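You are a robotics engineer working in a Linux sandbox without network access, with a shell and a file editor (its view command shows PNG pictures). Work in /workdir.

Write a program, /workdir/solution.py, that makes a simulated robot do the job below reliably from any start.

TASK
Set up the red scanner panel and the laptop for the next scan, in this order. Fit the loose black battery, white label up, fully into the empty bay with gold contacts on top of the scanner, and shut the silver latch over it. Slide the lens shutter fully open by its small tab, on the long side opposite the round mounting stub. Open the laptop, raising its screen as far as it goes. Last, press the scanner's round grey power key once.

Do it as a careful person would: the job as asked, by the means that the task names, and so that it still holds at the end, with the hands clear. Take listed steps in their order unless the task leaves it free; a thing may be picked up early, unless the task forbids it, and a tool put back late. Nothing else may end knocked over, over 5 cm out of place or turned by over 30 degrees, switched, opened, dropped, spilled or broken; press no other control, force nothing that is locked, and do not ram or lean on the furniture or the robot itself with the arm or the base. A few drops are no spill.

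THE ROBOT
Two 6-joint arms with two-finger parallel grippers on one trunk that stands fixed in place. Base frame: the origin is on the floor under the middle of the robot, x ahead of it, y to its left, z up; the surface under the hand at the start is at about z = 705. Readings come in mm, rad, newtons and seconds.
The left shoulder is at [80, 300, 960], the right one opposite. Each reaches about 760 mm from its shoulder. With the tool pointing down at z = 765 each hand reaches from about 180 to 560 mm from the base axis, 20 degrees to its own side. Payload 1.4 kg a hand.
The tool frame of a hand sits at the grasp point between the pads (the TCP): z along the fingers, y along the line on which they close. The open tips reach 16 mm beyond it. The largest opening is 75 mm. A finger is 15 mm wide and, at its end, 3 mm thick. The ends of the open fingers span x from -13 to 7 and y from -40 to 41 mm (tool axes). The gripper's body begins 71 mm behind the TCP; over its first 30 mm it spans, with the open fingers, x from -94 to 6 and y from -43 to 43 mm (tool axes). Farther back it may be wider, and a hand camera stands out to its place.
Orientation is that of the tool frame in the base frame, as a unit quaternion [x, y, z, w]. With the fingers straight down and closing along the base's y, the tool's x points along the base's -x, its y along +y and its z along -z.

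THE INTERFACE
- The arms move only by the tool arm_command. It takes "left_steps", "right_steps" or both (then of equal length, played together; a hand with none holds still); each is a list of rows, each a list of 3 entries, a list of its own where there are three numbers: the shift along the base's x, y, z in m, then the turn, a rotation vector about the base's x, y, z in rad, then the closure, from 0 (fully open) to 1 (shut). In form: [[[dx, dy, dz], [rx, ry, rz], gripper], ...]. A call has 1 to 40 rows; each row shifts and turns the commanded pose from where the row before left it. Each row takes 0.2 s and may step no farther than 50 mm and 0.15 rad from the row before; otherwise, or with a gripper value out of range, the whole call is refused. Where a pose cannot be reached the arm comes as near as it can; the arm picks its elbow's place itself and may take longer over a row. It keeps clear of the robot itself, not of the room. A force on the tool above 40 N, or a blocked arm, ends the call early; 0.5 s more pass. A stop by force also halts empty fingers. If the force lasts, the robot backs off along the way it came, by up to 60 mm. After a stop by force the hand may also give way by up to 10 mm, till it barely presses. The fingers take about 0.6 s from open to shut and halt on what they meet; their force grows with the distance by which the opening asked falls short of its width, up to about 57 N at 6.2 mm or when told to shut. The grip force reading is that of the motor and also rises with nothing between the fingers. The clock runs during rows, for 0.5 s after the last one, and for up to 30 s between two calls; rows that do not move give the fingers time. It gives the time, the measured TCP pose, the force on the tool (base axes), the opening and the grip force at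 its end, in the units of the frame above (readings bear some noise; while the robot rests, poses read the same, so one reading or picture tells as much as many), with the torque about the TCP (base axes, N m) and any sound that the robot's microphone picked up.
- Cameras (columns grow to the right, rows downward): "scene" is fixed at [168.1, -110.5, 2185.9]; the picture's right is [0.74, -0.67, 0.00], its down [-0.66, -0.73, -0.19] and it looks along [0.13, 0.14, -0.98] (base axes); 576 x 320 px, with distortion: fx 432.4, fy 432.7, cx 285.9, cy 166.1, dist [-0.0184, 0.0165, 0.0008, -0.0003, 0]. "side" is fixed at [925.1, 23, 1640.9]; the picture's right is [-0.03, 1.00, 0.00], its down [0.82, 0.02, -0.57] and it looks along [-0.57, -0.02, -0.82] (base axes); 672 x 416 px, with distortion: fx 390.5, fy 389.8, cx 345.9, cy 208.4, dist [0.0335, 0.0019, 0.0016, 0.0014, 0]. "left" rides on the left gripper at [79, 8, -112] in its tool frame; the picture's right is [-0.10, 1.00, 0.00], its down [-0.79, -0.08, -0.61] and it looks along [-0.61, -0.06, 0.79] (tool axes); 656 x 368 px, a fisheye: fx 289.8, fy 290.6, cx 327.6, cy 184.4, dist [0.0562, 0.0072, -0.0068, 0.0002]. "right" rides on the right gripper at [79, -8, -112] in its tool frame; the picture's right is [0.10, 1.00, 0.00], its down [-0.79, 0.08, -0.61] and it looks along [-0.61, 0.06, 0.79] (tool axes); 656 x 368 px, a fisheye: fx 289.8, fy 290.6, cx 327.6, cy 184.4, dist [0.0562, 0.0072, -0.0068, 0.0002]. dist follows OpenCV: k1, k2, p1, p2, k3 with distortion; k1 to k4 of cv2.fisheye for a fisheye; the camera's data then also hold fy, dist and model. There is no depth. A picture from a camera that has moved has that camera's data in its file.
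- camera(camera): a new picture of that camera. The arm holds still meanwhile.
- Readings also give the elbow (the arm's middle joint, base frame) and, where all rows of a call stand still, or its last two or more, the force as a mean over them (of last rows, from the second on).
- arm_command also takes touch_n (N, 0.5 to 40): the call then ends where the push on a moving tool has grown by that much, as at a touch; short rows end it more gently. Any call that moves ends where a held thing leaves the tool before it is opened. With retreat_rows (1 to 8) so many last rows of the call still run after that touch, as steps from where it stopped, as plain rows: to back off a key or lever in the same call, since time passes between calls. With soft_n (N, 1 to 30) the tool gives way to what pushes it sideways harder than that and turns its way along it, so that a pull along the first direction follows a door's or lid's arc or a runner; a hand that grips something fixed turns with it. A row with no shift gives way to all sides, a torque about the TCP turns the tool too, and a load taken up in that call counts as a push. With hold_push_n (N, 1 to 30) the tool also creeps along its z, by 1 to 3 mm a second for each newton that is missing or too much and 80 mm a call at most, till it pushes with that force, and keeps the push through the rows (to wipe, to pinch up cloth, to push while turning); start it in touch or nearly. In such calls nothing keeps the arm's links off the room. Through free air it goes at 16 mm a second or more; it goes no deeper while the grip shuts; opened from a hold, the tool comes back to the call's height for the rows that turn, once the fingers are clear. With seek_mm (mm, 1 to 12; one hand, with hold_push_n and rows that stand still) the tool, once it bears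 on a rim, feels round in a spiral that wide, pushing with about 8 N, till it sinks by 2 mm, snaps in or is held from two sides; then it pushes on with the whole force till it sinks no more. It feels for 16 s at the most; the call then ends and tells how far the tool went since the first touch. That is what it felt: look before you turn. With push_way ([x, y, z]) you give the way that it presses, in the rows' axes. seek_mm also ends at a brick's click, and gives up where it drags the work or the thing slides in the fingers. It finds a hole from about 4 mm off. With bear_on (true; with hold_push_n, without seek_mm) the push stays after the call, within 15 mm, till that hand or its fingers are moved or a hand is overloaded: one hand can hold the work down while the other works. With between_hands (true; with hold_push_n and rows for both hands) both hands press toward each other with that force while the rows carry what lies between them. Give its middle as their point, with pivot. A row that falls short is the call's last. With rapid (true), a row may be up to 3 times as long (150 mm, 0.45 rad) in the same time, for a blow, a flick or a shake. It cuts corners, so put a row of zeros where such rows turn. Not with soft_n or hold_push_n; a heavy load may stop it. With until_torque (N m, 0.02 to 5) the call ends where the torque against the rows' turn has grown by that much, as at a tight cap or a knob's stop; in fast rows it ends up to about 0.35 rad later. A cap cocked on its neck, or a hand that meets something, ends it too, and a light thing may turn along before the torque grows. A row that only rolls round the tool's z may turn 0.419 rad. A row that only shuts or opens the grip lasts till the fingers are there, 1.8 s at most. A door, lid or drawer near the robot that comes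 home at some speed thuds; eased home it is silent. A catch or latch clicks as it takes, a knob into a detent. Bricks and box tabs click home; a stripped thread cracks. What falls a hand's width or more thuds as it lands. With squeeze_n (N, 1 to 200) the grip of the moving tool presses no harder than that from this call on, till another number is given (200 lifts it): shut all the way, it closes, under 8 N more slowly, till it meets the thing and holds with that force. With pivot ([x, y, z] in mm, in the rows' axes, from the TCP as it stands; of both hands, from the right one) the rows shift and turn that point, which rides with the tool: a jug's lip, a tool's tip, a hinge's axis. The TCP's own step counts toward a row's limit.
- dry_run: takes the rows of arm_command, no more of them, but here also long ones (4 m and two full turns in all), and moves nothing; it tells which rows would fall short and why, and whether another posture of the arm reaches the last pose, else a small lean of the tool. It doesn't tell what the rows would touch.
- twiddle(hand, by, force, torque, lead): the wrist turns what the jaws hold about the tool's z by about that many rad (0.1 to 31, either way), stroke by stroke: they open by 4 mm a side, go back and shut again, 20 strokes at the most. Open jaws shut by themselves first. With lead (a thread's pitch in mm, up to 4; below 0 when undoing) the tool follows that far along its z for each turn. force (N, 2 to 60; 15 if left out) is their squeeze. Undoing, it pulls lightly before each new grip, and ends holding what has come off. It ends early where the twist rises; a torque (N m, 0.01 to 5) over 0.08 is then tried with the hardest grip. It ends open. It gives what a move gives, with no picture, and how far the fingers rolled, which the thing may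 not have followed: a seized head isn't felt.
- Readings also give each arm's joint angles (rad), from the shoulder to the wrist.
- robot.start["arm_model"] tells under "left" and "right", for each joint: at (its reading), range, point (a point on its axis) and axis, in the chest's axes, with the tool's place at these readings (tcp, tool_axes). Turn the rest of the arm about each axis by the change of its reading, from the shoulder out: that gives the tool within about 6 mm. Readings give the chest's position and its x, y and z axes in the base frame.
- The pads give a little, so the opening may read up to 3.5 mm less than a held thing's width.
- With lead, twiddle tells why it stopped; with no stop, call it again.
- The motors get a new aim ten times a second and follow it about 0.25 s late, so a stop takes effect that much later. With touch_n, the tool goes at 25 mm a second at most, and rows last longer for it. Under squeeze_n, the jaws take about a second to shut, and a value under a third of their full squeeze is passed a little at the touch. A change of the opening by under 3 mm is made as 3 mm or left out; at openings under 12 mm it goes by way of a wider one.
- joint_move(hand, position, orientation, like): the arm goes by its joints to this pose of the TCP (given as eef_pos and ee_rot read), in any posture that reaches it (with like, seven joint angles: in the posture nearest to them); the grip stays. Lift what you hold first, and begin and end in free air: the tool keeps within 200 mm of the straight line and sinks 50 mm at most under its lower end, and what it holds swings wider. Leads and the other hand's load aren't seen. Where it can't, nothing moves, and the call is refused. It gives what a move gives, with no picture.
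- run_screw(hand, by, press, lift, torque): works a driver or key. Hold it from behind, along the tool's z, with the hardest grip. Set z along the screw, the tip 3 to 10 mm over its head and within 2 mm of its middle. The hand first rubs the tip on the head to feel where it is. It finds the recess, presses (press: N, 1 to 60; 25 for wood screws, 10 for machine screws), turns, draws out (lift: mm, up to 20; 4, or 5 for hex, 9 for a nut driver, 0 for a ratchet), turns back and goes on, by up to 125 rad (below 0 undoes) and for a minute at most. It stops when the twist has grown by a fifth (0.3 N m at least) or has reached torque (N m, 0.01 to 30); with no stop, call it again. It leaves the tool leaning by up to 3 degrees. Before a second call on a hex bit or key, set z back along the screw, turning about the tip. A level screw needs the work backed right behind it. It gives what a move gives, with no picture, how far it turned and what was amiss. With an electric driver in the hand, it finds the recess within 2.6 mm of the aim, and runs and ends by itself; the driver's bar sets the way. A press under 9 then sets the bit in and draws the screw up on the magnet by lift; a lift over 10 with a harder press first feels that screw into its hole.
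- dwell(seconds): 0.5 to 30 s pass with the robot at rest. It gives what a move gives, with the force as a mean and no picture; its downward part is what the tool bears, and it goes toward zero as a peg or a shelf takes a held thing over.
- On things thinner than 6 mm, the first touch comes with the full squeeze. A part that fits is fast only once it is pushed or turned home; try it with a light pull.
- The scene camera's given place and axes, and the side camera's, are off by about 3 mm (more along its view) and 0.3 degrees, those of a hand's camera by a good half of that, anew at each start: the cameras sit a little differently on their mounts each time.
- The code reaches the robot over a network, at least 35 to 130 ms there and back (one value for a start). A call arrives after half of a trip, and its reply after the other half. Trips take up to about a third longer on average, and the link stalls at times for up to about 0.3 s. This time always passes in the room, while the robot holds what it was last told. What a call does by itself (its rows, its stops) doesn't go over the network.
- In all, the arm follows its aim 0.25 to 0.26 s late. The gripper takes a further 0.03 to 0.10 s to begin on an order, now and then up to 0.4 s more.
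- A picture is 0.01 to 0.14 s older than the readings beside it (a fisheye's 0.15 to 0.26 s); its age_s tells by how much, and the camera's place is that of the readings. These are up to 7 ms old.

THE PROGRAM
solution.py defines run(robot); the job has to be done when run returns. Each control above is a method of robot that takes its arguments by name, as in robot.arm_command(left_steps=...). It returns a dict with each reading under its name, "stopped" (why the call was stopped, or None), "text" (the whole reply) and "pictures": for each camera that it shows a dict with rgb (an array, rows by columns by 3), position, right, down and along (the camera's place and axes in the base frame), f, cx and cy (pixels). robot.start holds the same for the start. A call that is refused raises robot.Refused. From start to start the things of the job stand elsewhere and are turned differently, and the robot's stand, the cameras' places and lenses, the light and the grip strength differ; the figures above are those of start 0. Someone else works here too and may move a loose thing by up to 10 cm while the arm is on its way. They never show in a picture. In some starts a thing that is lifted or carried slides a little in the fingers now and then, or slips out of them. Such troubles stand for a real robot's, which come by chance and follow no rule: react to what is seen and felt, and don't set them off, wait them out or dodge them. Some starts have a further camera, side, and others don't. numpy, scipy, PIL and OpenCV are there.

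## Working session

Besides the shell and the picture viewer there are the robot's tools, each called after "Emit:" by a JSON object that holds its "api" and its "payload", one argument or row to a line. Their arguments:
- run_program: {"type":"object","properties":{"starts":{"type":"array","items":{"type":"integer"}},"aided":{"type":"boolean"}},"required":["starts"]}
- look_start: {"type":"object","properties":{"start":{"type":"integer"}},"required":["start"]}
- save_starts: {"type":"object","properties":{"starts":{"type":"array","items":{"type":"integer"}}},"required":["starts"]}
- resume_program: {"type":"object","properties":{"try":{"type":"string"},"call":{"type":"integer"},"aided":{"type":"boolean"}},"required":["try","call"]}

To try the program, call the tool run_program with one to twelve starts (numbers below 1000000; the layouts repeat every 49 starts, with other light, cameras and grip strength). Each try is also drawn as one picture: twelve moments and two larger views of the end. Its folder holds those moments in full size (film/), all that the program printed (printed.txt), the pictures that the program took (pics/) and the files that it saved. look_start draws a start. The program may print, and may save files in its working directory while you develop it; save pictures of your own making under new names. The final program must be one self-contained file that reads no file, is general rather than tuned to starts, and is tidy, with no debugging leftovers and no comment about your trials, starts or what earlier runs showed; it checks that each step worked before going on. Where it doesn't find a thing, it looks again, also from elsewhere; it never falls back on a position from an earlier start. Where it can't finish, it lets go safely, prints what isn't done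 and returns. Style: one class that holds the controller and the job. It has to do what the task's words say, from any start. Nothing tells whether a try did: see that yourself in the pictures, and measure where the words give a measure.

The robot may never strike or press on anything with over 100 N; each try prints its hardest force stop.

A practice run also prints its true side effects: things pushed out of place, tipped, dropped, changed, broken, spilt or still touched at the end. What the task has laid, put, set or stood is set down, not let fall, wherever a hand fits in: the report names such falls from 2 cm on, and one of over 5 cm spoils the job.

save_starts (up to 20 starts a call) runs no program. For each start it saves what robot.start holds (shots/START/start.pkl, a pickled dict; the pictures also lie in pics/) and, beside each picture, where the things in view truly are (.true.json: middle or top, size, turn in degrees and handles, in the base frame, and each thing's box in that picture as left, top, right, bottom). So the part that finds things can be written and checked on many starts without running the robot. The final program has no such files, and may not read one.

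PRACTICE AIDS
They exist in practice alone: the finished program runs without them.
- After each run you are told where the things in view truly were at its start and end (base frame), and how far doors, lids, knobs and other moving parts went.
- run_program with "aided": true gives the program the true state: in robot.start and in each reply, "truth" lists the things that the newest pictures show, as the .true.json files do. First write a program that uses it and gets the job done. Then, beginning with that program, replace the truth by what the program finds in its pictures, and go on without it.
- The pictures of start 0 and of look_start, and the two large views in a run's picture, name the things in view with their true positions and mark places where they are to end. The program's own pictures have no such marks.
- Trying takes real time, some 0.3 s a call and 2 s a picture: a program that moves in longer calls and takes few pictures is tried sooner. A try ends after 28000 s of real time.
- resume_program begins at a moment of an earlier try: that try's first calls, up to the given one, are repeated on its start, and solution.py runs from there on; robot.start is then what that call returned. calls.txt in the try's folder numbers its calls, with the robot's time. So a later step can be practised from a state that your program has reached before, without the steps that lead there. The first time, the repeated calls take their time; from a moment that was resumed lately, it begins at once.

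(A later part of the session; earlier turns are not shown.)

```bash
cd /workdir && cat src/20_vision.py src/30_filter.py
```

```text
# ------------------------------------------------------------------------ how they look

RED, GREEN, LIGHT, DARK, GOLD, PALE = range(6)
UP, EAST, NORTH = np.eye(3)[[2, 0, 1]]
EDGE = np.dtype([('point', float, 3), ('along', float, 3), ('out', float, 3), ('face', float, 3),
                 ('colour', int), ('from', int), ('frame', 'U8')])


def line(frame, start, end, out, colour, count, face=UP, seen_from=0):
    """Points on an edge of a coloured face; seen_from limits them to a view from outside (1) or inside (-1)."""
    start, end = np.array(start, float), np.array(end, float)
    return [(start + (k + 0.5) / count * (end - start), unit(end - start), out, face, colour, seen_from, frame)
            for k in range(count)]


def ring(frame, centre, radius, colour, count):
    """Points on the rim of a coloured disc."""
    outs = turn('z', np.arange(count) * 2 * np.pi / count)[:, :3, 0]
    return [(centre + radius * out, np.cross(UP, out), out, UP, colour, 0, frame) for out in outs]


def patch(frame, xs, ys, z, colour, counts, face=UP):
    """Points on the rim of a coloured rectangle."""
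    points = []
    for k, sign in enumerate((-1, 1)):
        inset = 0.06 * (xs[1] - xs[0]), 0.06 * (ys[1] - ys[0])
        points += line(frame, (xs[0] + inset[0], ys[k], z), (xs[1] - inset[0], ys[k], z),
                       sign * NORTH, colour, counts[0], face)
        points += line(frame, (xs[k], ys[0] + inset[1], z), (xs[k], ys[1] - inset[1], z),
                       sign * EAST, colour, counts[1], face)
    return points


def outline(frame, low, high, colour, spacing):
    """Points on all edges of a box, each to be seen only where it bounds the box's silhouette."""
    points, corners, axes = [], np.array([low, high], float), np.eye(3)
    for face, out, a, b in zip(*grid(range(3), range(3), (0, 1), (0, 1))):
        if face != out:
            along = 3 - face - out
            ends = corners.copy()
            ends[:, face], ends[:, out] = corners[a, face], corners[b, out]
            ends[:, along] += 0.05 * (high[along] - low[along]) * np.array([1, -1])
            points += line(frame, *ends, (2 * b - 1) * axes[out], colour,
                           int((high[along] - low[along]) / spacing), (2 * a - 1) * axes[face], -1)
    return points


def scanner_edges():
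    points = line('scanner', (-22.1, -150, 69.8), (-22.1, 45, 69.8), -EAST, RED, 20)
    points += line('scanner', (-21.8, 66, 75.8), (-21.8, 147, 75.8), -EAST, RED, 12, seen_from=1)
    points += line('scanner', (-21.8, 66, 70.0), (-21.8, 147, 70.0), -EAST, RED, 12, seen_from=-1)
    points += line('scanner', (117.5, -150, 71.2), (117.5, 150, 71.2), EAST, RED, 28, seen_from=-1)
    points += line('scanner', (-68, -150, 69), (-68, -35, 69), -EAST, DARK, 8, seen_from=-1)
    points += line('scanner', (-68, 66, 75.5), (-68, 147, 75.5), -EAST, DARK, 8, seen_from=-1)
    for side in (-1, 1):
        points += line('scanner', (-12, 160 * side, 71.2), (110, 160 * side, 71.2), side * NORTH, RED, 14,
                       seen_from=-1)
        for x in (-11.4, 108.5):
            points += ring('scanner', np.array([x, 147.7 * side, 71.5]), 2.3, PALE, 4)
    points += ring('scanner', POWER_KEY, 8.9, LIGHT, 10) + ring('scanner', POWER_KEY + 40 * NORTH, 8.9, GREEN, 10)
    for k in range(-2, 3):
        x = -45.6 + 5.2 * k
        for side in (-1, 1):
            y = 137.5 + 5.2 * side
            points += line('scanner', (x - 1, y, 70.3), (x + 1, y, 70.3), side * NORTH, GOLD, 1)
    for side in (-1, 1):
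        x = -45.6 + 11.8 * side
        points += line('scanner', (x, 133, 70.3), (x, 142, 70.3), side * EAST, GOLD, 3)
    return points


EDGES = {name: np.array(points, EDGE) for name, points in {
    'scanner': scanner_edges(),
    'battery': patch('battery', (-12.3, 12.3), (-33, 33), 30, LIGHT, (6, 12)),
    'laptop': [edge for edge in outline('laptop', (-204, -284, 2), (204, 6, 34), DARK, 14) if edge[0][1] < -30],
    'screen': patch('lid', (-192, 192), (-250, -33), -3.5, LIGHT, (20, 12), -UP),
    'latch': patch('latch', (-6, 54), (-5.5, 5.5), 103, LIGHT, (24, 0)),
    'shutter': patch('shutter', (124, 140), (7.5, 14.5), 52, LIGHT, (10, 0)),
}.items()}


def spots(xs, ys, z, value, frame=np.eye(4)):
    """Marks (x, y, z, value) that tell where a thing has much (1) or little (0) of a colour."""
    points = carry(frame, np.column_stack(grid(xs, ys, [z])))
    return np.column_stack([points, np.full(len(points), value)])


def laptop_marks(angle):
    lid, across = HINGE @ turn('x', -angle * (angle < 60 * DEG)), np.linspace(-188, 188, 8)
    marks = np.vstack([spots(across, np.linspace(-255, -20, 6), 8, 0, lid), spots(across, [-268], 35, 0),
                       spots([-226, 226], np.linspace(-255, -20, 6), 8, 1, lid),
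                       spots(across, [28], 35, 1), spots(across, [-318, -345], 20, 1),
                       spots([-226, 226], [-275, -300], 35, 1)])
    marks[:, 2] = np.round(marks[:, 2] / 25) * 25
    return {LIGHT: marks}


SCANNER_MARKS = {
    RED: np.vstack([spots([-12, 28, 68, 107], np.linspace(-150, 150, 8), 70, 1),
                    spots([-34, 132], np.linspace(-150, 150, 8), 70, 0),
                    spots([-12, 28, 68, 107], [-178, 178], 70, 0)]),
    LIGHT: np.vstack([spots([-32, -58], [-145, -105, -65, 75, 95, 115], 70, 0),
                      spots([-100, 160], [-145, -105, -65, 75, 110, 145], 70, 1)])}
BATTERY_MARKS = {
    LIGHT: np.vstack([spots([-8, 0, 8], np.linspace(-28, 28, 7), 30, 1),
                      spots([-16.5, 16.5], np.linspace(-30, 30, 7), 30, 0),
                      spots([-14, -7, 0, 7, 14], [-38.5, 38.5], 30, 0)])}


def project(view, points):
    """The pixels of points given in the camera's frame."""
    x, y, z = np.moveaxis(points, -1, 0)
    k = view['dist']
    if view['model'] == 'fisheye':
        radius = np.hypot(x, y) + 1e-9
        angle = np.arctan2(radius, z)
        square = np.minimum(angle ** 2, 2.5)
        scale = angle * (1 + square * (k[0] + square * (k[1] + square * (k[2] + square * k[3])))) / radius
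        u, v = x * scale, y * scale
    else:
        a, b = x / np.maximum(z, 1), y / np.maximum(z, 1)
        square = np.minimum(a * a + b * b, 2)
        scale = 1 + square * (k[0] + square * (k[1] + square * k[4]))
        u = a * scale + 2 * k[2] * a * b + k[3] * (square + 2 * a * a)
        v = b * scale + k[2] * (square + 2 * b * b) + 2 * k[3] * a * b
    return np.stack([view['f'] * u + view['cx'], view['fy'] * v + view['cy']], -1)


def sample(image, pixels):
    """An image's values at the pixels, 0 outside it."""
    flat = np.clip(pixels.reshape(-1, 2), -1e4, 1e4).astype(np.float32)
    padded = np.vstack([flat, np.zeros((1024 - len(flat) % 1024, 2), np.float32)]).reshape(-1, 1024, 2)
    return cv2.remap(image, padded, None, cv2.INTER_LINEAR).ravel()[:len(flat)].reshape(pixels.shape[:-1])


def colour_planes(rgb):
    """The planes RED to PALE of a picture, freed of its exposure and colour cast."""
    image = cv2.GaussianBlur(rgb.astype(np.float32), (0, 0), 0.7)
    light = image.mean(2)
    bright = image[light >= np.percentile(light, 60)]
    cast = np.median(bright / bright.mean(1, keepdims=True), 0)
    red, green, blue = np.moveaxis(image / np.clip(cast, 0.8, 1.2) / np.percentile(light, 90), -1, 0)
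    light = (red + green + blue) / 3
    return [np.float32(plane) for plane in (red - green, green - red, light, -light, red - blue, green - red)]


def find_edges(view, colours, pixels, normals, reach):
    """How far along its normal the best fall of each colour lies, and its contrast (0 if there is none)."""
    steps = np.arange(-np.ceil(reach.max()) - 1.5, np.ceil(reach.max()) + 1.6, 0.5)
    middle = pixels[:, None] + normals[:, None] * steps[:, None]
    lanes = middle[:, :, None] + (normals[:, ::-1] * [1, -1])[:, None, None] * np.array([-1, 0, 1])[:, None]
    profile = np.zeros(middle.shape[:2], np.float32)
    for colour in set(colours):
        profile[colours == colour] = sample(view['planes'][colour], lanes[colours == colour]).mean(2)
    light, free = sample(view['planes'][LIGHT], middle), sample(view['free'], middle) > 0.5
    fall, steps = profile[:, :-4] - profile[:, 4:], steps[2:-2]
    contrast = fall / (light[:, :-4] + light[:, 4:] + 0.2)
    peak = (fall[:, 1:-1] >= fall[:, :-2]) & (fall[:, 1:-1] > fall[:, 2:]) & free[:, 3:-3]
    nearness = 1 - 0.6 * (steps[1:-1] / reach[:, None]) ** 2
    worth = peak * np.sqrt(np.maximum(fall * contrast, 0))[:, 1:-1] * (fall[:, 1:-1] > 0) * nearness * (nearness > 0.39)
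    rows, best = np.arange(len(pixels)), worth.argmax(1) + 1
    before, top, after = (fall[rows, best + k] for k in (-1, 0, 1))
    offset = steps[best] + 0.25 * (before - after) / np.minimum(before - 2 * top + after, -1e-6)
    found = worth.max(1) > 0
    return offset * found, contrast[rows, best] * found


def box_crossed(origin, points, low, high):
    """Whether the straight way from origin to each point goes right through the box."""
    way = points - origin
    way = np.where(np.abs(way) < 1e-9, 1e-9, way)
    a, b = (np.add(low, 1.5) - origin) / way, (np.subtract(high, 1.5) - origin) / way
    enter, leave = np.minimum(a, b).max(-1), np.maximum(a, b).min(-1)
    return (enter < leave) & (enter > 0) & (leave < 1)


# What the filter holds, and how uncertain each value is at first.
UNKNOWNS = {'scanner': [0] * 6, 'laptop': [0] * 6, 'battery': [0] * 6, 'latch': [0], 'shutter': [0], 'lid': [0],
            'scene mount': [3, 3, 5] + [0.005] * 3, 'side mount': [3, 3, 5] + [0.005] * 3}
NUDGED = [1.5, 1.5, 1, 0.012, 0.012, 0.01]    # how far a push may have shifted or tipped the scanner
PLAY = np.array([0.003, 0.003, 0.004, 0.008, 0.008, 0.008])
for _hand in SIDE:
    UNKNOWNS.update({_hand: [0.035] * 6, _hand + ' play': list(PLAY), _hand + ' mount': [1.5] * 3 + [0.003] * 3})
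_ENDS = np.cumsum([len(spread) for spread in UNKNOWNS.values()])
SLOT = {name: slice(end - len(UNKNOWNS[name]), end) for name, end in zip(UNKNOWNS, _ENDS)}


class ScanSetup:
    """The controller of both arms and the job that it does."""

    def __init__(self, robot):
        self.robot = robot
        self.heard = ''
        self.take_readings(robot.start)
        self.fixed_cameras = [name for name in ('scene', 'side') if name in robot.start['pictures']]
        self.state = np.zeros(_ENDS[-1])
        self.spread = np.diag(np.concatenate(list(UNKNOWNS.values())) ** 2)
        self.state[SLOT['lid']] = 30 * DEG
        self.anchor = {}
        self.home = {}
        self.useless = []
        self.holder = 'room'
        self.battery_known = self.key_touched = False
        self.calibrated = set()
        self.lens = {}
        self.aim = {hand: self.read_joints(hand) for hand in SIDE}
        self.trail = {hand: np.zeros(6) for hand in SIDE}
        self.closure = {hand: 0.0 for hand in SIDE}
        self.last_seen = dict(self.aim)
        self.random = np.random.default_rng(0)

    # ------------------------------------------------------------------ what is known

    def read_joints(self, hand):
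        return self.read[hand]

    def take_readings(self, readings):
        """Keeps a reply, and the joint angles that agree best with both its angles and its tool poses."""
        self.readings, self.read = readings, {}
        for hand in SIDE:
            q = np.delete(np.array(readings[hand + '_joint angles'], float), 2)
            slopes, error = tip_slopes(hand, q), readings[hand + '_eef_pos'] - forward(hand, q)[:3, 3]
            self.read[hand] = q + slopes @ np.linalg.solve(slopes.T @ slopes + 300 ** 2 * np.eye(3), error)
        self.heard += str(readings.get('heard') or '')

    def arm_error(self, hand, state=None):
        state = self.state if state is None else state
        return state[..., SLOT[hand]] + state[..., SLOT[hand + ' play']]

    def joints(self, hand):
        """The joint angles as they truly are."""
        return self.read_joints(hand) + self.arm_error(hand)

    def tool(self, hand):
        return forward(hand, self.joints(hand))

    def width(self, hand):
        return self.readings[hand + '_width']

    def value(self, name):
        return self.state[SLOT[name]][0]

    def frames(self, state=None):
        """The frames of the hands and of all things found so far."""
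        state = self.state if state is None else state
        frames = {hand: forward(hand, self.read_joints(hand) + self.arm_error(hand, state)) for hand in SIDE}
        frames['room'] = np.eye(4)
        for name in ('scanner', 'laptop', 'battery'):
            if name in self.anchor:
                parent = frames[self.holder if name == 'battery' else 'room']
                frames[name] = parent @ self.anchor[name] @ twist(state[..., SLOT[name]])
        latch, shutter, lid = (state[..., SLOT[name].start] for name in ('latch', 'shutter', 'lid'))
        if 'scanner' in frames:
            frames['latch'] = frames['scanner'] @ LATCH_PIVOT @ turn('z', latch)
            frames['shutter'] = frames['scanner'] @ shift(y=shutter)
        if 'laptop' in frames:
            frames['lid'] = frames['laptop'] @ HINGE @ turn('x', -lid)
        return frames

    def frame(self, name):
        return self.frames()[name]

    def assume(self, name, value, spread):
        """Sets a part of the state anew, with the given uncertainty."""
        slot = SLOT[name]
        self.state[slot] = value
        self.spread[slot, :] = self.spread[:, slot] = 0
        self.spread[slot, slot] = np.diag(np.atleast_1d(spread) ** 2.0)

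    def place(self, name, pose, spread, holder='room'):
        """Takes a thing to be at the pose; the battery may ride on a hand or on the scanner."""
        if name == 'battery':
            self.holder = holder
        self.anchor[name] = inverse(self.frame(holder)) @ pose
        self.assume(name, 0, spread)

    @contextmanager
    def supposing(self, name, pose):
        """Takes a thing to be at the pose for the time of a plan."""
        anchor = self.anchor[name]
        self.anchor[name] = pose @ inverse(twist(self.state[SLOT[name]]))
        yield
        self.anchor[name] = anchor

    def riders(self, name):
        """The frames that move with a thing."""
        return RIDERS[name] + ('battery',) * (self.holder == name)

    def doubt(self, name, spread):
        """Makes a part of the state less certain."""
        self.spread[SLOT[name], SLOT[name]] += np.diag(np.atleast_1d(spread) ** 2.0)

    # ------------------------------------------------------------------------- seeing

    def look(self, camera):
        """Takes a picture and prepares it: its colour planes and where the robot does not hide it."""
        view = dict(self.robot.camera(camera=camera)['pictures'][camera], name=camera)
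        given = at(view['position'])
        given[:3, :3] = Rotation.from_matrix(np.array([view['right'], view['down'], view['along']]).T).as_matrix()
        if camera not in self.lens:
            self.lens[camera] = inverse(forward(camera, self.read_joints(camera))) @ given if camera in SIDE else given
        for hand in SIDE:
            slot, moved = SLOT[hand + ' play'], np.abs(self.read_joints(hand) - self.last_seen[hand]).sum()
            kept = np.exp(-moved / 0.8 - 0.02)
            self.state[slot] *= kept
            self.spread[slot, :] *= kept
            self.spread[:, slot] *= kept
            self.doubt(hand + ' play', PLAY * np.sqrt(1 - kept ** 2))
            self.last_seen[hand] = self.read_joints(hand)
        view['planes'] = colour_planes(view['rgb'])
        view['free'] = self.free_pixels(view)
        return view

    def camera_frame(self, view, state=None, frames=None):
        state = self.state if state is None else state
        parent = (frames or self.frames(state))[view['name'] if view['name'] in SIDE else 'room']
        return parent @ self.lens[view['name']] @ twist(state[..., SLOT[view['name'] + ' mount']])

    def free_pixels(self, view):
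        """1 where the picture is not covered by the robot's arms or by the lens's dark corners."""
        hidden = np.zeros(view['rgb'].shape[:2], np.uint8)
        to_camera = inverse(self.camera_frame(view))
        for hand in SIDE:
            frames = arm_frames(hand, self.joints(hand))
            if hand == view['name']:
                half = self.width(hand) / 2
                blocks = [[[x, side * (half + y), z] for z, back, thick in pair for x in (7, back) for y in (0, thick)]
                          for pair in zip(FINGER, FINGER[1:]) for side in (1, -1)]
                blocks += [np.column_stack(grid((7, -60), (y, y + 8), (-63, -110))) for y in range(-48, 48, 8)]
                for block in blocks:
                    corners = project(view, carry(to_camera @ frames[-1], block))
                    cv2.fillConvexPoly(hidden, cv2.convexHull(np.int32(np.round(corners))), 1)
            else:
                balls = np.vstack([finger_balls(self.width(hand)), HAND_BALLS])
                balls[:, :3] = carry(frames[-1], balls[:, :3])
                balls = np.vstack([balls, link_balls(frames)])
                centres = carry(to_camera, balls[:, :3])
                for pixel, centre, radius in zip(project(view, centres), centres, balls[:, 3] + 10):
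                    if centre[2] > radius:
                        cv2.circle(hidden, np.int32(np.round(pixel)).tolist(),
                                   int(view['f'] * radius / norm(centre)), 1, -1)
        rows, columns = np.indices(hidden.shape)
        if view['model'] == 'fisheye':
            hidden[np.hypot(columns - view['cx'], rows - view['cy']) > 1.125 * view['f']] = 1
        hidden[[0, -1]] = hidden[:, [0, -1]] = 1
        size = 11 if view['name'] in SIDE else 5
        return np.float32(1 - cv2.dilate(hidden, np.ones((size, size), np.uint8)))

    def in_sight(self, eye, points, frames, ignore=()):
        """Whether no known thing stands between the eye and each point."""
        clear = np.ones(np.broadcast(eye, points).shape[:-1], bool)
        for part, name, low, high in PARTS:
            if name in frames and name not in ignore:
                inside = inverse(frames[name])
                clear &= ~box_crossed(carry(inside, eye), carry(inside, points), low, high)
        return clear

    def edge_pixels(self, view, edges, state, offset=0):
        frames = self.frames(state)
        to_camera = inverse(self.camera_frame(view, state, frames))
        points, local = edges['point'] + offset, np.zeros(state.shape[:-1] + (len(edges), 3))
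        for name in set(edges['frame']):
            mine = edges['frame'] == name
            local[..., mine, :] = carry(to_camera @ frames[name], points[mine])
        return project(view, local)

    def visible_edges(self, view, edges, state):
        """Those of the edges that the picture should show, their pixels, normals and pixels per mm."""
        frames = self.frames(state)
        eye = self.camera_frame(view, state, frames)[:3, 3]
        points, towards = np.zeros((2, len(edges), 3))
        for name in set(edges['frame']):
            mine = edges['frame'] == name
            points[mine] = carry(frames[name], edges['point'][mine])
            towards[mine] = carry(inverse(frames[name]), eye) - edges['point'][mine]
        pixels = self.edge_pixels(view, edges, state)
        along = unit(self.edge_pixels(view, edges, state, 0.3 * edges['along']) - pixels)
        normals = along[:, ::-1] * [1, -1]
        bounding = edges['from'] < 0
        outside = self.edge_pixels(view, edges, state, 0.3 * (edges['out'] + edges['face'] * bounding[:, None]))
        outward = ((outside - pixels) * normals).sum(1)
        seen = (((unit(towards) * edges['face']).sum(1) > 0.06 * ~bounding) & (sample(view['free'], pixels) > 0.9)
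                & ((towards * edges['out']).sum(1) * edges['from'] >= 0) & self.in_sight(eye, points, frames))
        return edges[seen], pixels[seen], (normals * np.sign(outward)[:, None])[seen], view['f'] / norm(towards[seen])

    def match(self, view, *names):
        """Fits the state to the named edges in a picture: (share of them found, their number, state, spread)."""
        model = np.concatenate([EDGES[name] for name in names])
        values, axes = np.linalg.eigh(self.spread)
        root = (axes * np.sqrt(np.maximum(values, 0)))[:, values > 1e-14]
        step, size = np.zeros(root.shape[1]), root.shape[1]
        for widest in (40, 24, 12, 6, 3.5, 2.5, 2.5):
            state = self.state + root @ step
            edges, pixels, normals, scale = self.visible_edges(view, model, state)
            if len(edges) < 8:
                return 0.0, 0, self.state, self.spread
            moved = self.edge_pixels(view, edges, state + 1e-3 * root.T)
            slope = ((moved - pixels) * normals).sum(2).T / 1e-3
            reach = np.minimum(widest, 3 * norm(slope) + 2.5)
            offset, contrast = find_edges(view, edges['colour'], pixels, normals, reach)
            found, wanted, miss = contrast > 0.035, offset + slope @ step, offset
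            for _ in range(6):
                weight = found / (0.8 + 0.6 * scale) ** 2 / (1 + (miss / np.maximum(reach / 4, 0.8)) ** 2)
                stiffness = np.eye(size) + slope.T @ (slope * weight[:, None])
                step = np.linalg.solve(stiffness, slope.T @ (weight * wanted))
                miss = wanted - slope @ step
        good = found & (np.abs(miss) < 1.2 + 0.3 * scale)
        share = good.mean() if step @ step < 60 else 0.0
        return share, int(good.sum()), self.state + root @ step, root @ np.linalg.solve(stiffness, root.T)

    def correct(self, view, *names, share=0.6, least=14):
        """Corrects the state by the named edges if the picture shows them about where they are expected."""
        found, count, state, spread = self.match(view, *names)
        if found < share or count < least:
            return False
        self.state, self.spread = state, spread
        return True

    def scan(self, view, name, values, spread, *edges):
        """Tries the values for a moving part and keeps the one whose edges fit best; False if none fits."""
        before, fits = (self.state.copy(), self.spread.copy()), []
        for value in values:
            self.assume(name, value, spread)
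            fits.append(self.match(view, *edges))
            self.state, self.spread = before[0].copy(), before[1].copy()
        share, count, state, spread = max(fits, key=lambda fit: fit[0] * fit[1])
        if share > 0.82 and count >= 30:
            self.state, self.spread = state, spread
        return share > 0.82 and count >= 30

    def measure(self, view, name, values):
        """Sets a metal part, which may look light or dark, to the value at which its edges stand out most."""
        scores = []
        for value in values:
            self.assume(name, value, values[1] - values[0])
            _, pixels, normals, _ = self.visible_edges(view, EDGES[name], self.state)
            sides = pixels + normals * np.array([-1.3, 1.3])[:, None, None]
            light, red = (sample(view['planes'][colour], sides) for colour in (LIGHT, RED))
            contrast = np.hypot(np.diff(light, axis=0), np.diff(red, axis=0)) / (light.sum(0) + 0.2)
            scores.append(np.minimum(contrast, 0.25).sum() / (len(pixels) + 5))
        self.assume(name, values[np.argmax(scores)], values[1] - values[0])
        return self.value(name)

    def search(self, view, marks, centre, radius, step, yaws, floor, count):
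        """The poses within radius of centre at which a thing's marks agree best with the picture, with their scores."""
        pad = int(max(norm(m[:, :2]).max() for m in marks.values()) / step) + 2
        size = 2 * int(radius / step) + 1
        axis = (np.arange(size + 2 * pad) - size // 2 - pad) * step
        xs, ys = np.meshgrid(centre[0] + axis, centre[1] + axis, indexing='ij')
        camera = self.camera_frame(view)
        score = np.zeros((len(yaws), size, size), np.float32)
        for colour, points in marks.items():
            layers, blur = {}, 0.35 * step * view['f'] / norm(camera[:3, 3] - [*centre, floor])
            plane = cv2.GaussianBlur(view['planes'][colour], (0, 0), blur)
            for z in set(points[:, 2]):
                world = np.stack([xs, ys, np.full_like(xs, floor + z)], -1).reshape(-1, 3)
                pixels = project(view, carry(inverse(camera), world))
                free = (sample(view['free'], pixels) > 0.9) & self.in_sight(camera[:3, 3], world, {'room': np.eye(4)})
                seen = sample(plane, pixels) * free
                layers[z] = np.float32(np.stack([free, seen, seen ** 2]).reshape((3,) + xs.shape))
            for k, yaw in enumerate(yaws):
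                sums = np.zeros((2, 3, size, size), np.float32)
                cells = np.int32(np.round(carry(turn('z', yaw), points[:, :3])[:, :2] / step)) + pad
                for (i, j), (z, much) in zip(cells, points[:, 2:]):
                    sums[int(much)] += layers[z][:, i:i + size, j:j + size]
                total = sums.sum(0)
                number = total[0] + 1e-3
                means = sums[:, 1] / (sums[:, 0] + 1e-3)
                variance = np.maximum(total[2] / number - (total[1] / number) ** 2, 0)
                agreement = (means[1] - means[0]) * np.sqrt(sums[0, 0] * sums[1, 0] / (variance + 0.04 ** 2)) / number
                score[k] += agreement * np.minimum(number / (0.7 * len(points)), 1) / len(marks)
        best = []
        for _ in range(count):
            k, i, j = np.unravel_index(score.argmax(), score.shape)
            best.append((float(score[k, i, j]), shift(xs[i + pad, 0], ys[0, j + pad], floor) @ turn('z', yaws[k])))
            near = 6
            score[np.abs(wrap(yaws - yaws[k])) < 35 * DEG, max(i - near, 0):i + near, max(j - near, 0):j + near] = -1
        return best
```

```bash
cd /workdir && cat src/40_motion.py src/50_find.py
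```

```text
    # ----------------------------------------------------------------------- planning

    def clearance(self, hand, q, width, touch=(), moved=None):
        """The least gap between the arm at the joint angles q and all else; its tips may meet the parts in touch."""
        frames = {**self.frames(), **(moved or {})}
        arm, fingers, tips = arm_frames(hand, q), finger_balls(width), len(TIP_BALLS)
        if self.holder == hand and 'battery' not in (moved or {}):
            load = carry(inverse(frames[hand]) @ frames.pop('battery'),
                         np.column_stack(grid((-12, 12), np.linspace(-35, 35, 6), (7, 23))))
            fingers, tips = np.vstack([np.column_stack([load, np.full(len(load), 7)]), fingers]), tips + len(load)
        balls, links = np.vstack([fingers + [0, 0, 0, 1], HAND_BALLS + [0, 0, 0, 5]]), link_balls(arm)
        centres = np.concatenate([carry(arm[-1], balls[:, :3]), links[..., 2:, :3]], -2)
        radii = np.concatenate([balls[:, 3], links.reshape(-1, 4)[2:9, 3] + 5])
        gap = (norm(centres[..., len(balls) - 1, None, :] - links[..., :8, :3]) - links[..., :8, 3]).min(-1) - 12
        for part, name, low, high in PARTS:
            if name in frames:
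                first = tips if part in touch else 0
                distance = box_distance(carry(inverse(frames[name]), centres[..., first:, :]), low, high)
                gap = np.minimum(gap, (distance - radii[first:]).min(-1))
        other = arm_frames(OTHER[hand], PARK if moved is not None else self.joints(OTHER[hand]))
        for ball in np.vstack([link_balls(other)[::2], [[*carry(other[-1], [-10, 0, -75]), 105]]]):
            gap = np.minimum(gap, (norm(centres[..., len(fingers):, :] - ball[:3]) - 45).min(-1) - ball[3])
        return gap

    def room_around(self, name, places):
        """The least gap between a thing, at each of the places, and all other things."""
        frames, riders = self.frames(), self.riders(name)
        rims = [carry(inverse(frames[name]) @ frames[frame], box_rim(low, high))
                for _, frame, low, high in PARTS if frame in riders]
        points = carry(places, np.vstack(rims))
        return np.min([box_distance(carry(inverse(frames[frame]), points), low, high).min(-1)
                       for part, frame, low, high in PARTS
                       if frame in frames and frame not in riders and part != 'table'], 0)

    def joint_room(self, hand, q):
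        """How far the joints are from their ends and the elbow from full stretch."""
        read = q - self.state[SLOT[hand]]
        room = np.minimum(np.minimum(read, q) - LOWER, UPPER - np.maximum(read, q))
        room[..., 2] = np.minimum(room[..., 2], read[..., 2] - ELBOW_BEND - 0.1)
        return np.nan_to_num(room.min(-1), nan=-1)

    def rate(self, hand, paths, width, touch=(), moved=None, margin=0.0, loads=None):
        """A score for each path of tool poses, the other arm parked; -inf if it fails.

        It counts the joints' room, the clearance and how far the arm gives under the loads on its way.
        """
        q = backward(hand, paths)
        room, score = self.joint_room(hand, q).min(-1), np.full(len(paths), -np.inf)
        rows, give = np.flatnonzero(room > 0.05), np.zeros(len(paths))
        if loads is not None:
            loads = np.broadcast_to(loads, q.shape[:2] + (3,))[rows]
            give[rows] = (softness(hand, q[rows], unit(loads)) * norm(loads)).max(-1)
            rows = rows[give[rows] < MOST_GIVE - 10]
        for part in np.array_split(rows, len(rows) // 300 + 1) if len(rows) else ():
            gap = self.clearance(hand, q[part], width, touch, moved or {}).min(-1) - margin
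            score[part] = np.where(gap > 0, 30 * np.minimum(room[part], 0.3) + np.minimum(gap, 12), -np.inf)
        return score - give / 6

    def best_path(self, paths, cost, width, hands=SIDE, **limits):
        """The hand and the index of the best of the paths, or (None, None)."""
        scores = {hand: self.rate(hand, paths, width, **limits) - cost for hand in hands}
        hand = max(scores, key=lambda h: scores[h].max() + 2 * self.is_out(h))
        return (hand, int(scores[hand].argmax())) if np.isfinite(scores[hand].max()) else (None, None)

    def is_out(self, hand):
        return np.abs(self.read_joints(hand) - PARK).max() > 0.2

    def route(self, hand, goal):
        """Joint angles that lead clear of everything from the arm's present ones to the goal."""
        ends, width = np.array([self.joints(hand), goal]), self.width(hand)
        poses, gaps = forward(hand, ends), self.clearance(hand, ends, width)
        nodes = [ends, [PARK]] + [backward(hand, shift(z=up) @ poses @ shift(z=-back))
                                  for up, back in zip(*grid((0, 35, 80, 150), (0, 50, 120))) if up or back]
        blend = self.random.uniform(0, 1, (60, 1))
        nodes.append(ends[0] * blend + ends[1] * (1 - blend) + self.random.normal(-0.1, 0.4, (60, 6)))
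        nodes = np.vstack(nodes)
        usable = self.joint_room(hand, nodes) > 0.03
        usable[usable] = self.clearance(hand, nodes[usable], width) > 10
        nodes = np.vstack([ends, nodes[2:][usable[2:]]])
        length = norm((nodes[:, None] - nodes) * JOINT_LEVER) + 10
        proven = set()
        while True:
            before = dijkstra(length, indices=1, return_predecessors=True)[1]
            if before[0] < 0:
                return None
            chain = [0]
            while chain[-1] != 1:
                chain.append(before[chain[-1]])
            for a, b in set(zip(chain, chain[1:])) - proven:
                q = np.linspace(nodes[a], nodes[b], int(length[a, b] / 12) + 3)
                away = norm(forward(hand, q)[:, None, :3, 3] - poses[:, :3, 3])
                wanted = np.minimum(np.minimum(gaps - 2.5 + 0.2 * np.maximum(away - 25, 0), 18).min(1), 18)
                if (self.clearance(hand, q, width) < wanted).any():
                    length[a, b] = length[b, a] = 0
                    break
                proven.add((a, b))
            else:
                return nodes[chain[1:]]

    # ------------------------------------------------------------------------- moving

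    def play(self, hand, path, pace=40.0, still=1, **options):
        """Commands the arm through the joint angles, pace mm a row; False if it was stopped or fell short."""
        corners = np.vstack([self.aim[hand], np.clip(path, LOWER + 0.01, UPPER - 0.01)])
        corners[:, 2] = np.maximum(corners[:, 2], ELBOW_BEND + 0.06)
        fine = np.vstack([np.linspace(a, b, 12, endpoint=False) for a, b in zip(corners, corners[1:])] + [corners[-1]])
        poses = forward(hand, fine)
        angles = Rotation.from_matrix(poses[1:, :3, :3] @ poses[:-1, :3, :3].transpose(0, 2, 1)).magnitude()
        effort = np.maximum(norm(np.diff(poses[:, :3, 3], axis=0)) / pace, angles / min(0.12, pace / 150))
        effort = np.concatenate([[0], np.cumsum(effort + 1e-9)])
        marks = np.linspace(0, effort[-1], int(np.ceil(effort[-1])) + 1)
        q = np.column_stack([np.interp(marks, effort, column) for column in fine.T])
        q = np.vstack([q] + [q[-1]] * still)
        poses = forward(hand, q)
        rows = [[((b - a)[:3, 3] / 1000).tolist(), rotation_between(a, b).tolist(), self.closure[hand]]
                for a, b in zip(poses, poses[1:])]
        for first in range(0, len(rows), 40):
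            self.take_readings(self.robot.arm_command(**{hand + '_steps': rows[first:first + 40]}, **options))
            for aim in q[first + 1:first + 41]:
                self.trail[hand] = np.clip(self.trail[hand] + aim - self.aim[hand], -SLACK, SLACK)
                self.aim[hand] = aim
            short = self.readings['stopped'] or 'out of reach' in self.readings['text']
            if short:
                self.aim[hand], self.trail[hand] = self.read_joints(hand), np.zeros(6)
            if self.holder == hand and self.width(hand) < 25:
                self.place('battery', self.frame('battery'), [30] * 3 + [0.5] * 3)
                self.battery_known = False
                raise RuntimeError('the battery slipped out of the fingers')
            if short:
                return False
        return True

    def grip(self, hand, width, **options):
        """Opens or shuts the fingers to the width."""
        self.closure[hand] = float(np.clip(1 - width / OPEN, 0, 1))
        self.play(hand, [self.aim[hand]], still=3, **options)

    def wanted_joints(self, hand, poses):
        """The joint readings at which the tool is truly at the poses."""
        q = backward(hand, poses) - self.arm_error(hand)
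        if np.isnan(q).any():
            raise RuntimeError('a pose is out of reach')
        return q

    def move(self, hand, *poses, pace=20.0, start=None, ahead=0.0, **options):
        """Takes the tool along straight lines through the poses.

        The aim moves on by as much as the tool has to from where it is (or from start), and by the joint
        angles ahead, so sag and pressure are kept; a joint that turns back is first led through its slack.
        """
        corners, path = [self.tool(hand) if start is None else start, *poses], []
        for a, b in zip(corners, corners[1:]):
            for share in np.linspace(0, 1, int(norm((b - a)[:3, 3]) / 15) + 2)[1:]:
                path.append(a + (b - a) * share)
                path[-1][:3, :3] = Rotation.from_rotvec(share * rotation_between(a, b)).as_matrix() @ a[:3, :3]
        aims, trail = [self.aim[hand]], self.trail[hand]
        for step in np.diff(self.wanted_joints(hand, np.array([corners[0], *path])), axis=0) + ahead / len(path):
            slack = np.clip(trail + 3 * step, -SLACK, SLACK) - trail
            aims, trail = aims + [aims[-1] + slack, aims[-1] + slack + step], trail + slack
        return self.play(hand, aims[1:], pace, **options)

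    def give(self, hand, force):
        """By how much the joints give under a force at the fingertips."""
        return tip_slopes(hand, self.joints(hand)) @ force / STIFFNESS

    def push(self, hand, poses, ways, limit, load=0.0, beyond=0, level=False):
        """Takes the tool along the poses, and beyond, against a load in the given ways of limit newtons at most.

        The aim runs ahead by what the joints give under the load. That is raised till the thing moves, and
        the steps grow while it does. With level, the tips are also held to the height of their path.
        """
        lengths = np.concatenate([[0], np.cumsum(norm(np.diff((poses @ TIP)[:, :3, 3], axis=0)))])
        course = interp1d(lengths, np.hstack([backward(hand, poses), ways]), axis=0, fill_value='extrapolate')
        fine = course(np.arange(lengths[-1] + beyond))
        poses, ways, last = forward(hand, fine[:, :6]), fine[:, 6:], len(fine) - 1
        self.move(hand, poses[0], pace=8)
        start, ahead, reached, step, weight, stops = self.tool(hand), np.zeros(6), 0, 3, 0.0, 0
        for _ in range(60):
            goal, give = min(reached + step, last), self.give(hand, load * ways[reached] - weight * UP)
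            moved = self.move(hand, poses[goal], pace=8 if load < 13 else 5, start=start, ahead=give - ahead)
            start, ahead, before = poses[goal], give, reached
            errors = ((self.tool(hand) - poses) @ TIP)[:, :3, 3]
            reached = norm(errors).argmin()
            soft, soft_up = softness(hand, self.joints(hand), np.array([ways[reached], UP]))
            most, stuck, stops = min(limit, MOST_GIVE / soft), reached - before < 2, stops + (not moved)
            self.note('push %d/%d of %d %.1f N soft %.1f w %.1f' % (reached, goal, last, load, soft, weight), False, hand, poses[reached])
            if reached >= last - 1 or moved and stuck and load > most - 0.5 or stops > 3:
                return
            if moved:
                load = np.clip(load + min((goal - reached) / soft + 1.5 * stuck, 5, 25 / soft), 0, most)
                step = np.clip(min(2 * (reached - before), last - 10 - reached), 3, 16)
                weight = np.clip(weight + 0.6 * level * errors[reached, 2] / soft_up, -5, 5)
            else:
                start, ahead, load, step = self.tool(hand), np.zeros(6), 0.8 * load, 3

    def relax(self, hand):
        """Takes the pressure off: the aim goes to where the arm is."""
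        self.play(hand, [self.read_joints(hand)], 15, still=0)
        self.trail[hand] = np.zeros(6)

    def miss(self, hand, pose):
        """How far the tool's tip and its turn, taken at 60 mm, are from the pose."""
        tool = self.tool(hand)
        return max(norm(((tool - pose) @ TIP)[:3, 3]), 60 * norm(rotation_between(tool, pose)))

    def settle(self, hand, pose, within=1.0, tries=4, pace=15.0):
        """Moves the tool through free air to the pose, and again while it misses that."""
        for _ in range(tries):
            if self.miss(hand, pose) > within:
                self.move(hand, pose, pace=pace)

    def travel(self, hand, goal, width=None):
        """Takes the hand through free air to a pose or to joint angles; the other hand makes room first."""
        if np.ndim(goal) == 2:
            self.park(OTHER[hand])
            goal = backward(hand, goal)
        if width is not None and width < self.width(hand) - 3:
            self.grip(hand, width)
        for _ in range(3):
            route = self.route(hand, goal)
            if route is not None and self.play(hand, route - self.arm_error(hand), 40):
                if self.holder != hand:
                    self.aim[hand] = self.read_joints(hand) + self.trail[hand]
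                if width is not None and width > self.width(hand) + 3:
                    self.grip(hand, width)
                return
        raise RuntimeError(f'the {hand} arm finds no free way')

    def park(self, hand):
        if self.is_out(hand):
            self.travel(hand, PARK + self.arm_error(hand))

    # ------------------------------------------------------------------ finding things

    def detect(self, view, name, centre=(650, 150), radius=560, floor=TABLE):
        """Searches a picture for a thing that stands on the floor height within radius of centre."""
        marks, step, yaws, spread, count, enough = {
            'scanner': (SCANNER_MARKS, 10, range(0, 360, 6), [8, 8, 1, 0, 0, 0.06], 4, 2.15),
            'laptop': (laptop_marks(self.value('lid')), 12, range(0, 360, 6), [15, 15, 1, 0, 0, 0.08], 1, 2.1),
            'battery': (BATTERY_MARKS, 3.5, range(0, 180, 10), [3, 3, 0.5, 0.005, 0.005, 0.1], 4, 2.45)}[name]
        yaws = np.array(yaws) * DEG
        if name != 'battery' and name in self.anchor:
            yaws = yaws[np.abs(wrap(yaws - heading(self.frame(name)))) < 60 * DEG]
        before, results = (self.state.copy(), self.spread.copy(), dict(self.anchor), self.holder), []
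        for score, pose in self.search(view, marks, centre, radius, step, yaws, floor, count):
            self.place(name, pose, spread)
            self.forget_camera_link(view, name)
            share, found, state, new_spread = self.match(view, name)
            if found >= 16 and score + 2 * share > enough:
                results.append((score + 2 * share, (state, new_spread, dict(self.anchor), self.holder)))
            self.state, self.spread = before[0].copy(), before[1].copy()
        self.state, self.spread, self.anchor, self.holder = max(results, key=lambda r: r[0])[1] if results else before
        return bool(results)

    def forget_camera_link(self, view, name):
        """A thing that a camera has just found shares that camera's error: move the two together."""
        slot = SLOT[name]
        values, axes = np.linalg.eigh(self.spread)
        root = axes * np.sqrt(np.maximum(values, 0))
        camera, thing = self.camera_frame(view), self.frame(name)
        moved = inverse(thing) @ self.camera_frame(view, self.state + 1e-3 * root.T) @ inverse(camera) @ thing / 1e-3
        ray = carry(inverse(thing), camera[:3, 3])
        root[slot][:2] += (moved[:, :2, 3] - moved[:, 2:3, 3] * ray[:2] / ray[2]).T
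        root[slot][5] += moved[:, 1, 0]
        self.spread = root @ root.T

    def inspect(self, points, towards=UP, distances=(230, 270), hands=SIDE, shun=None):
        """A picture of the points by a hand camera, taken from about the direction towards."""
        points = np.atleast_2d(points)
        middle, turns = points.mean(0), leaning((0, 20, 40, 60, 80), 30)
        poses = np.concatenate([at(middle) @ turns @ at(-carry(CAMERA, distance * unit(np.array([0, -0.3, 1]))))
                                for distance in distances])
        eyes = carry(poses, CAMERA[:3, 3])
        right, down, _ = np.moveaxis(unit(carry(inverse(poses @ CAMERA), points)), -1, 0)
        shown = ((np.abs(right) < 0.8) & (np.abs(down) < 0.52) & (down < np.maximum(np.abs(right) - 0.25, 0))
                 & self.in_sight(eyes[:, None], points, self.frames()))
        cost = 25 * angle_between(eyes - middle, towards) + norm(eyes - middle) / 30 - 40 * shown.mean(1)
        if shun is not None:
            cost += 20 * np.exp(-norm(eyes - shun) / 60)
        best = (-np.inf, None, None)
        for hand in hands:
            way = np.nan_to_num(norm((backward(hand, poses) - self.joints(hand)) * JOINT_LEVER))
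            score = self.rate(hand, poses[:, None], self.width(hand), margin=25) - cost - way / 80
            score += 6 * self.is_out(hand)
            if score.max() > best[0]:
                best = score.max(), hand, poses[score.argmax()]
        if best[1] is None:
            raise RuntimeError('no hand can get a view')
        self.travel(*best[1:])
        return self.look(best[1])

    def survey(self):
        """Takes the hands up and out of the way, and finds the scanner and the laptop."""
        for hand in filter(self.is_out, SIDE):
            self.move(hand, shift(z=max(995 - self.tool(hand)[2, 3], 5)) @ self.tool(hand), pace=40, still=0)
            self.play(hand, [PARK])
        self.look_around()
        for name in ('scanner', 'laptop'):
            for point in LOOKOUTS:
                if name not in self.anchor:
                    self.detect(self.inspect(point, distances=(400, 450)), name, point[:2], 400)
            if name not in self.anchor:
                raise RuntimeError(f'the {name} is not to be seen')
        return True

    def look_around(self):
        """Finds the scanner and the laptop by the fixed cameras, or corrects their places."""
        views = [self.look(camera) for camera in self.fixed_cameras]
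        for name in ('scanner', 'laptop'):
            for view in views:
                if name in self.anchor:
                    self.correct(view, name)
                else:
                    self.detect(view, name)
        return views

    def calibrate(self, hand):
        """Learns an arm's errors from a picture of the scanner before that arm first goes near anything."""
        eye = None
        for _ in range(3):
            if hand in self.calibrated:
                return
            view = self.inspect(carry(self.frame('scanner'), [20, 0, 75]), distances=(255, 295), hands=[hand], shun=eye)
            eye = self.camera_frame(view)[:3, 3]
            if self.see(view, 'scanner', least=45):
                self.calibrated.add(hand)
        if hand not in self.calibrated:
            raise RuntimeError('the scanner is not where it was seen')

    def see(self, view, name, least=25):
        """Corrects the place of the scanner or the laptop by a picture; searches for it if it has been moved."""
        return (self.correct(view, name, share=0.68, least=least)
                or self.detect(view, name, self.frame(name)[:2, 3], 160))
```

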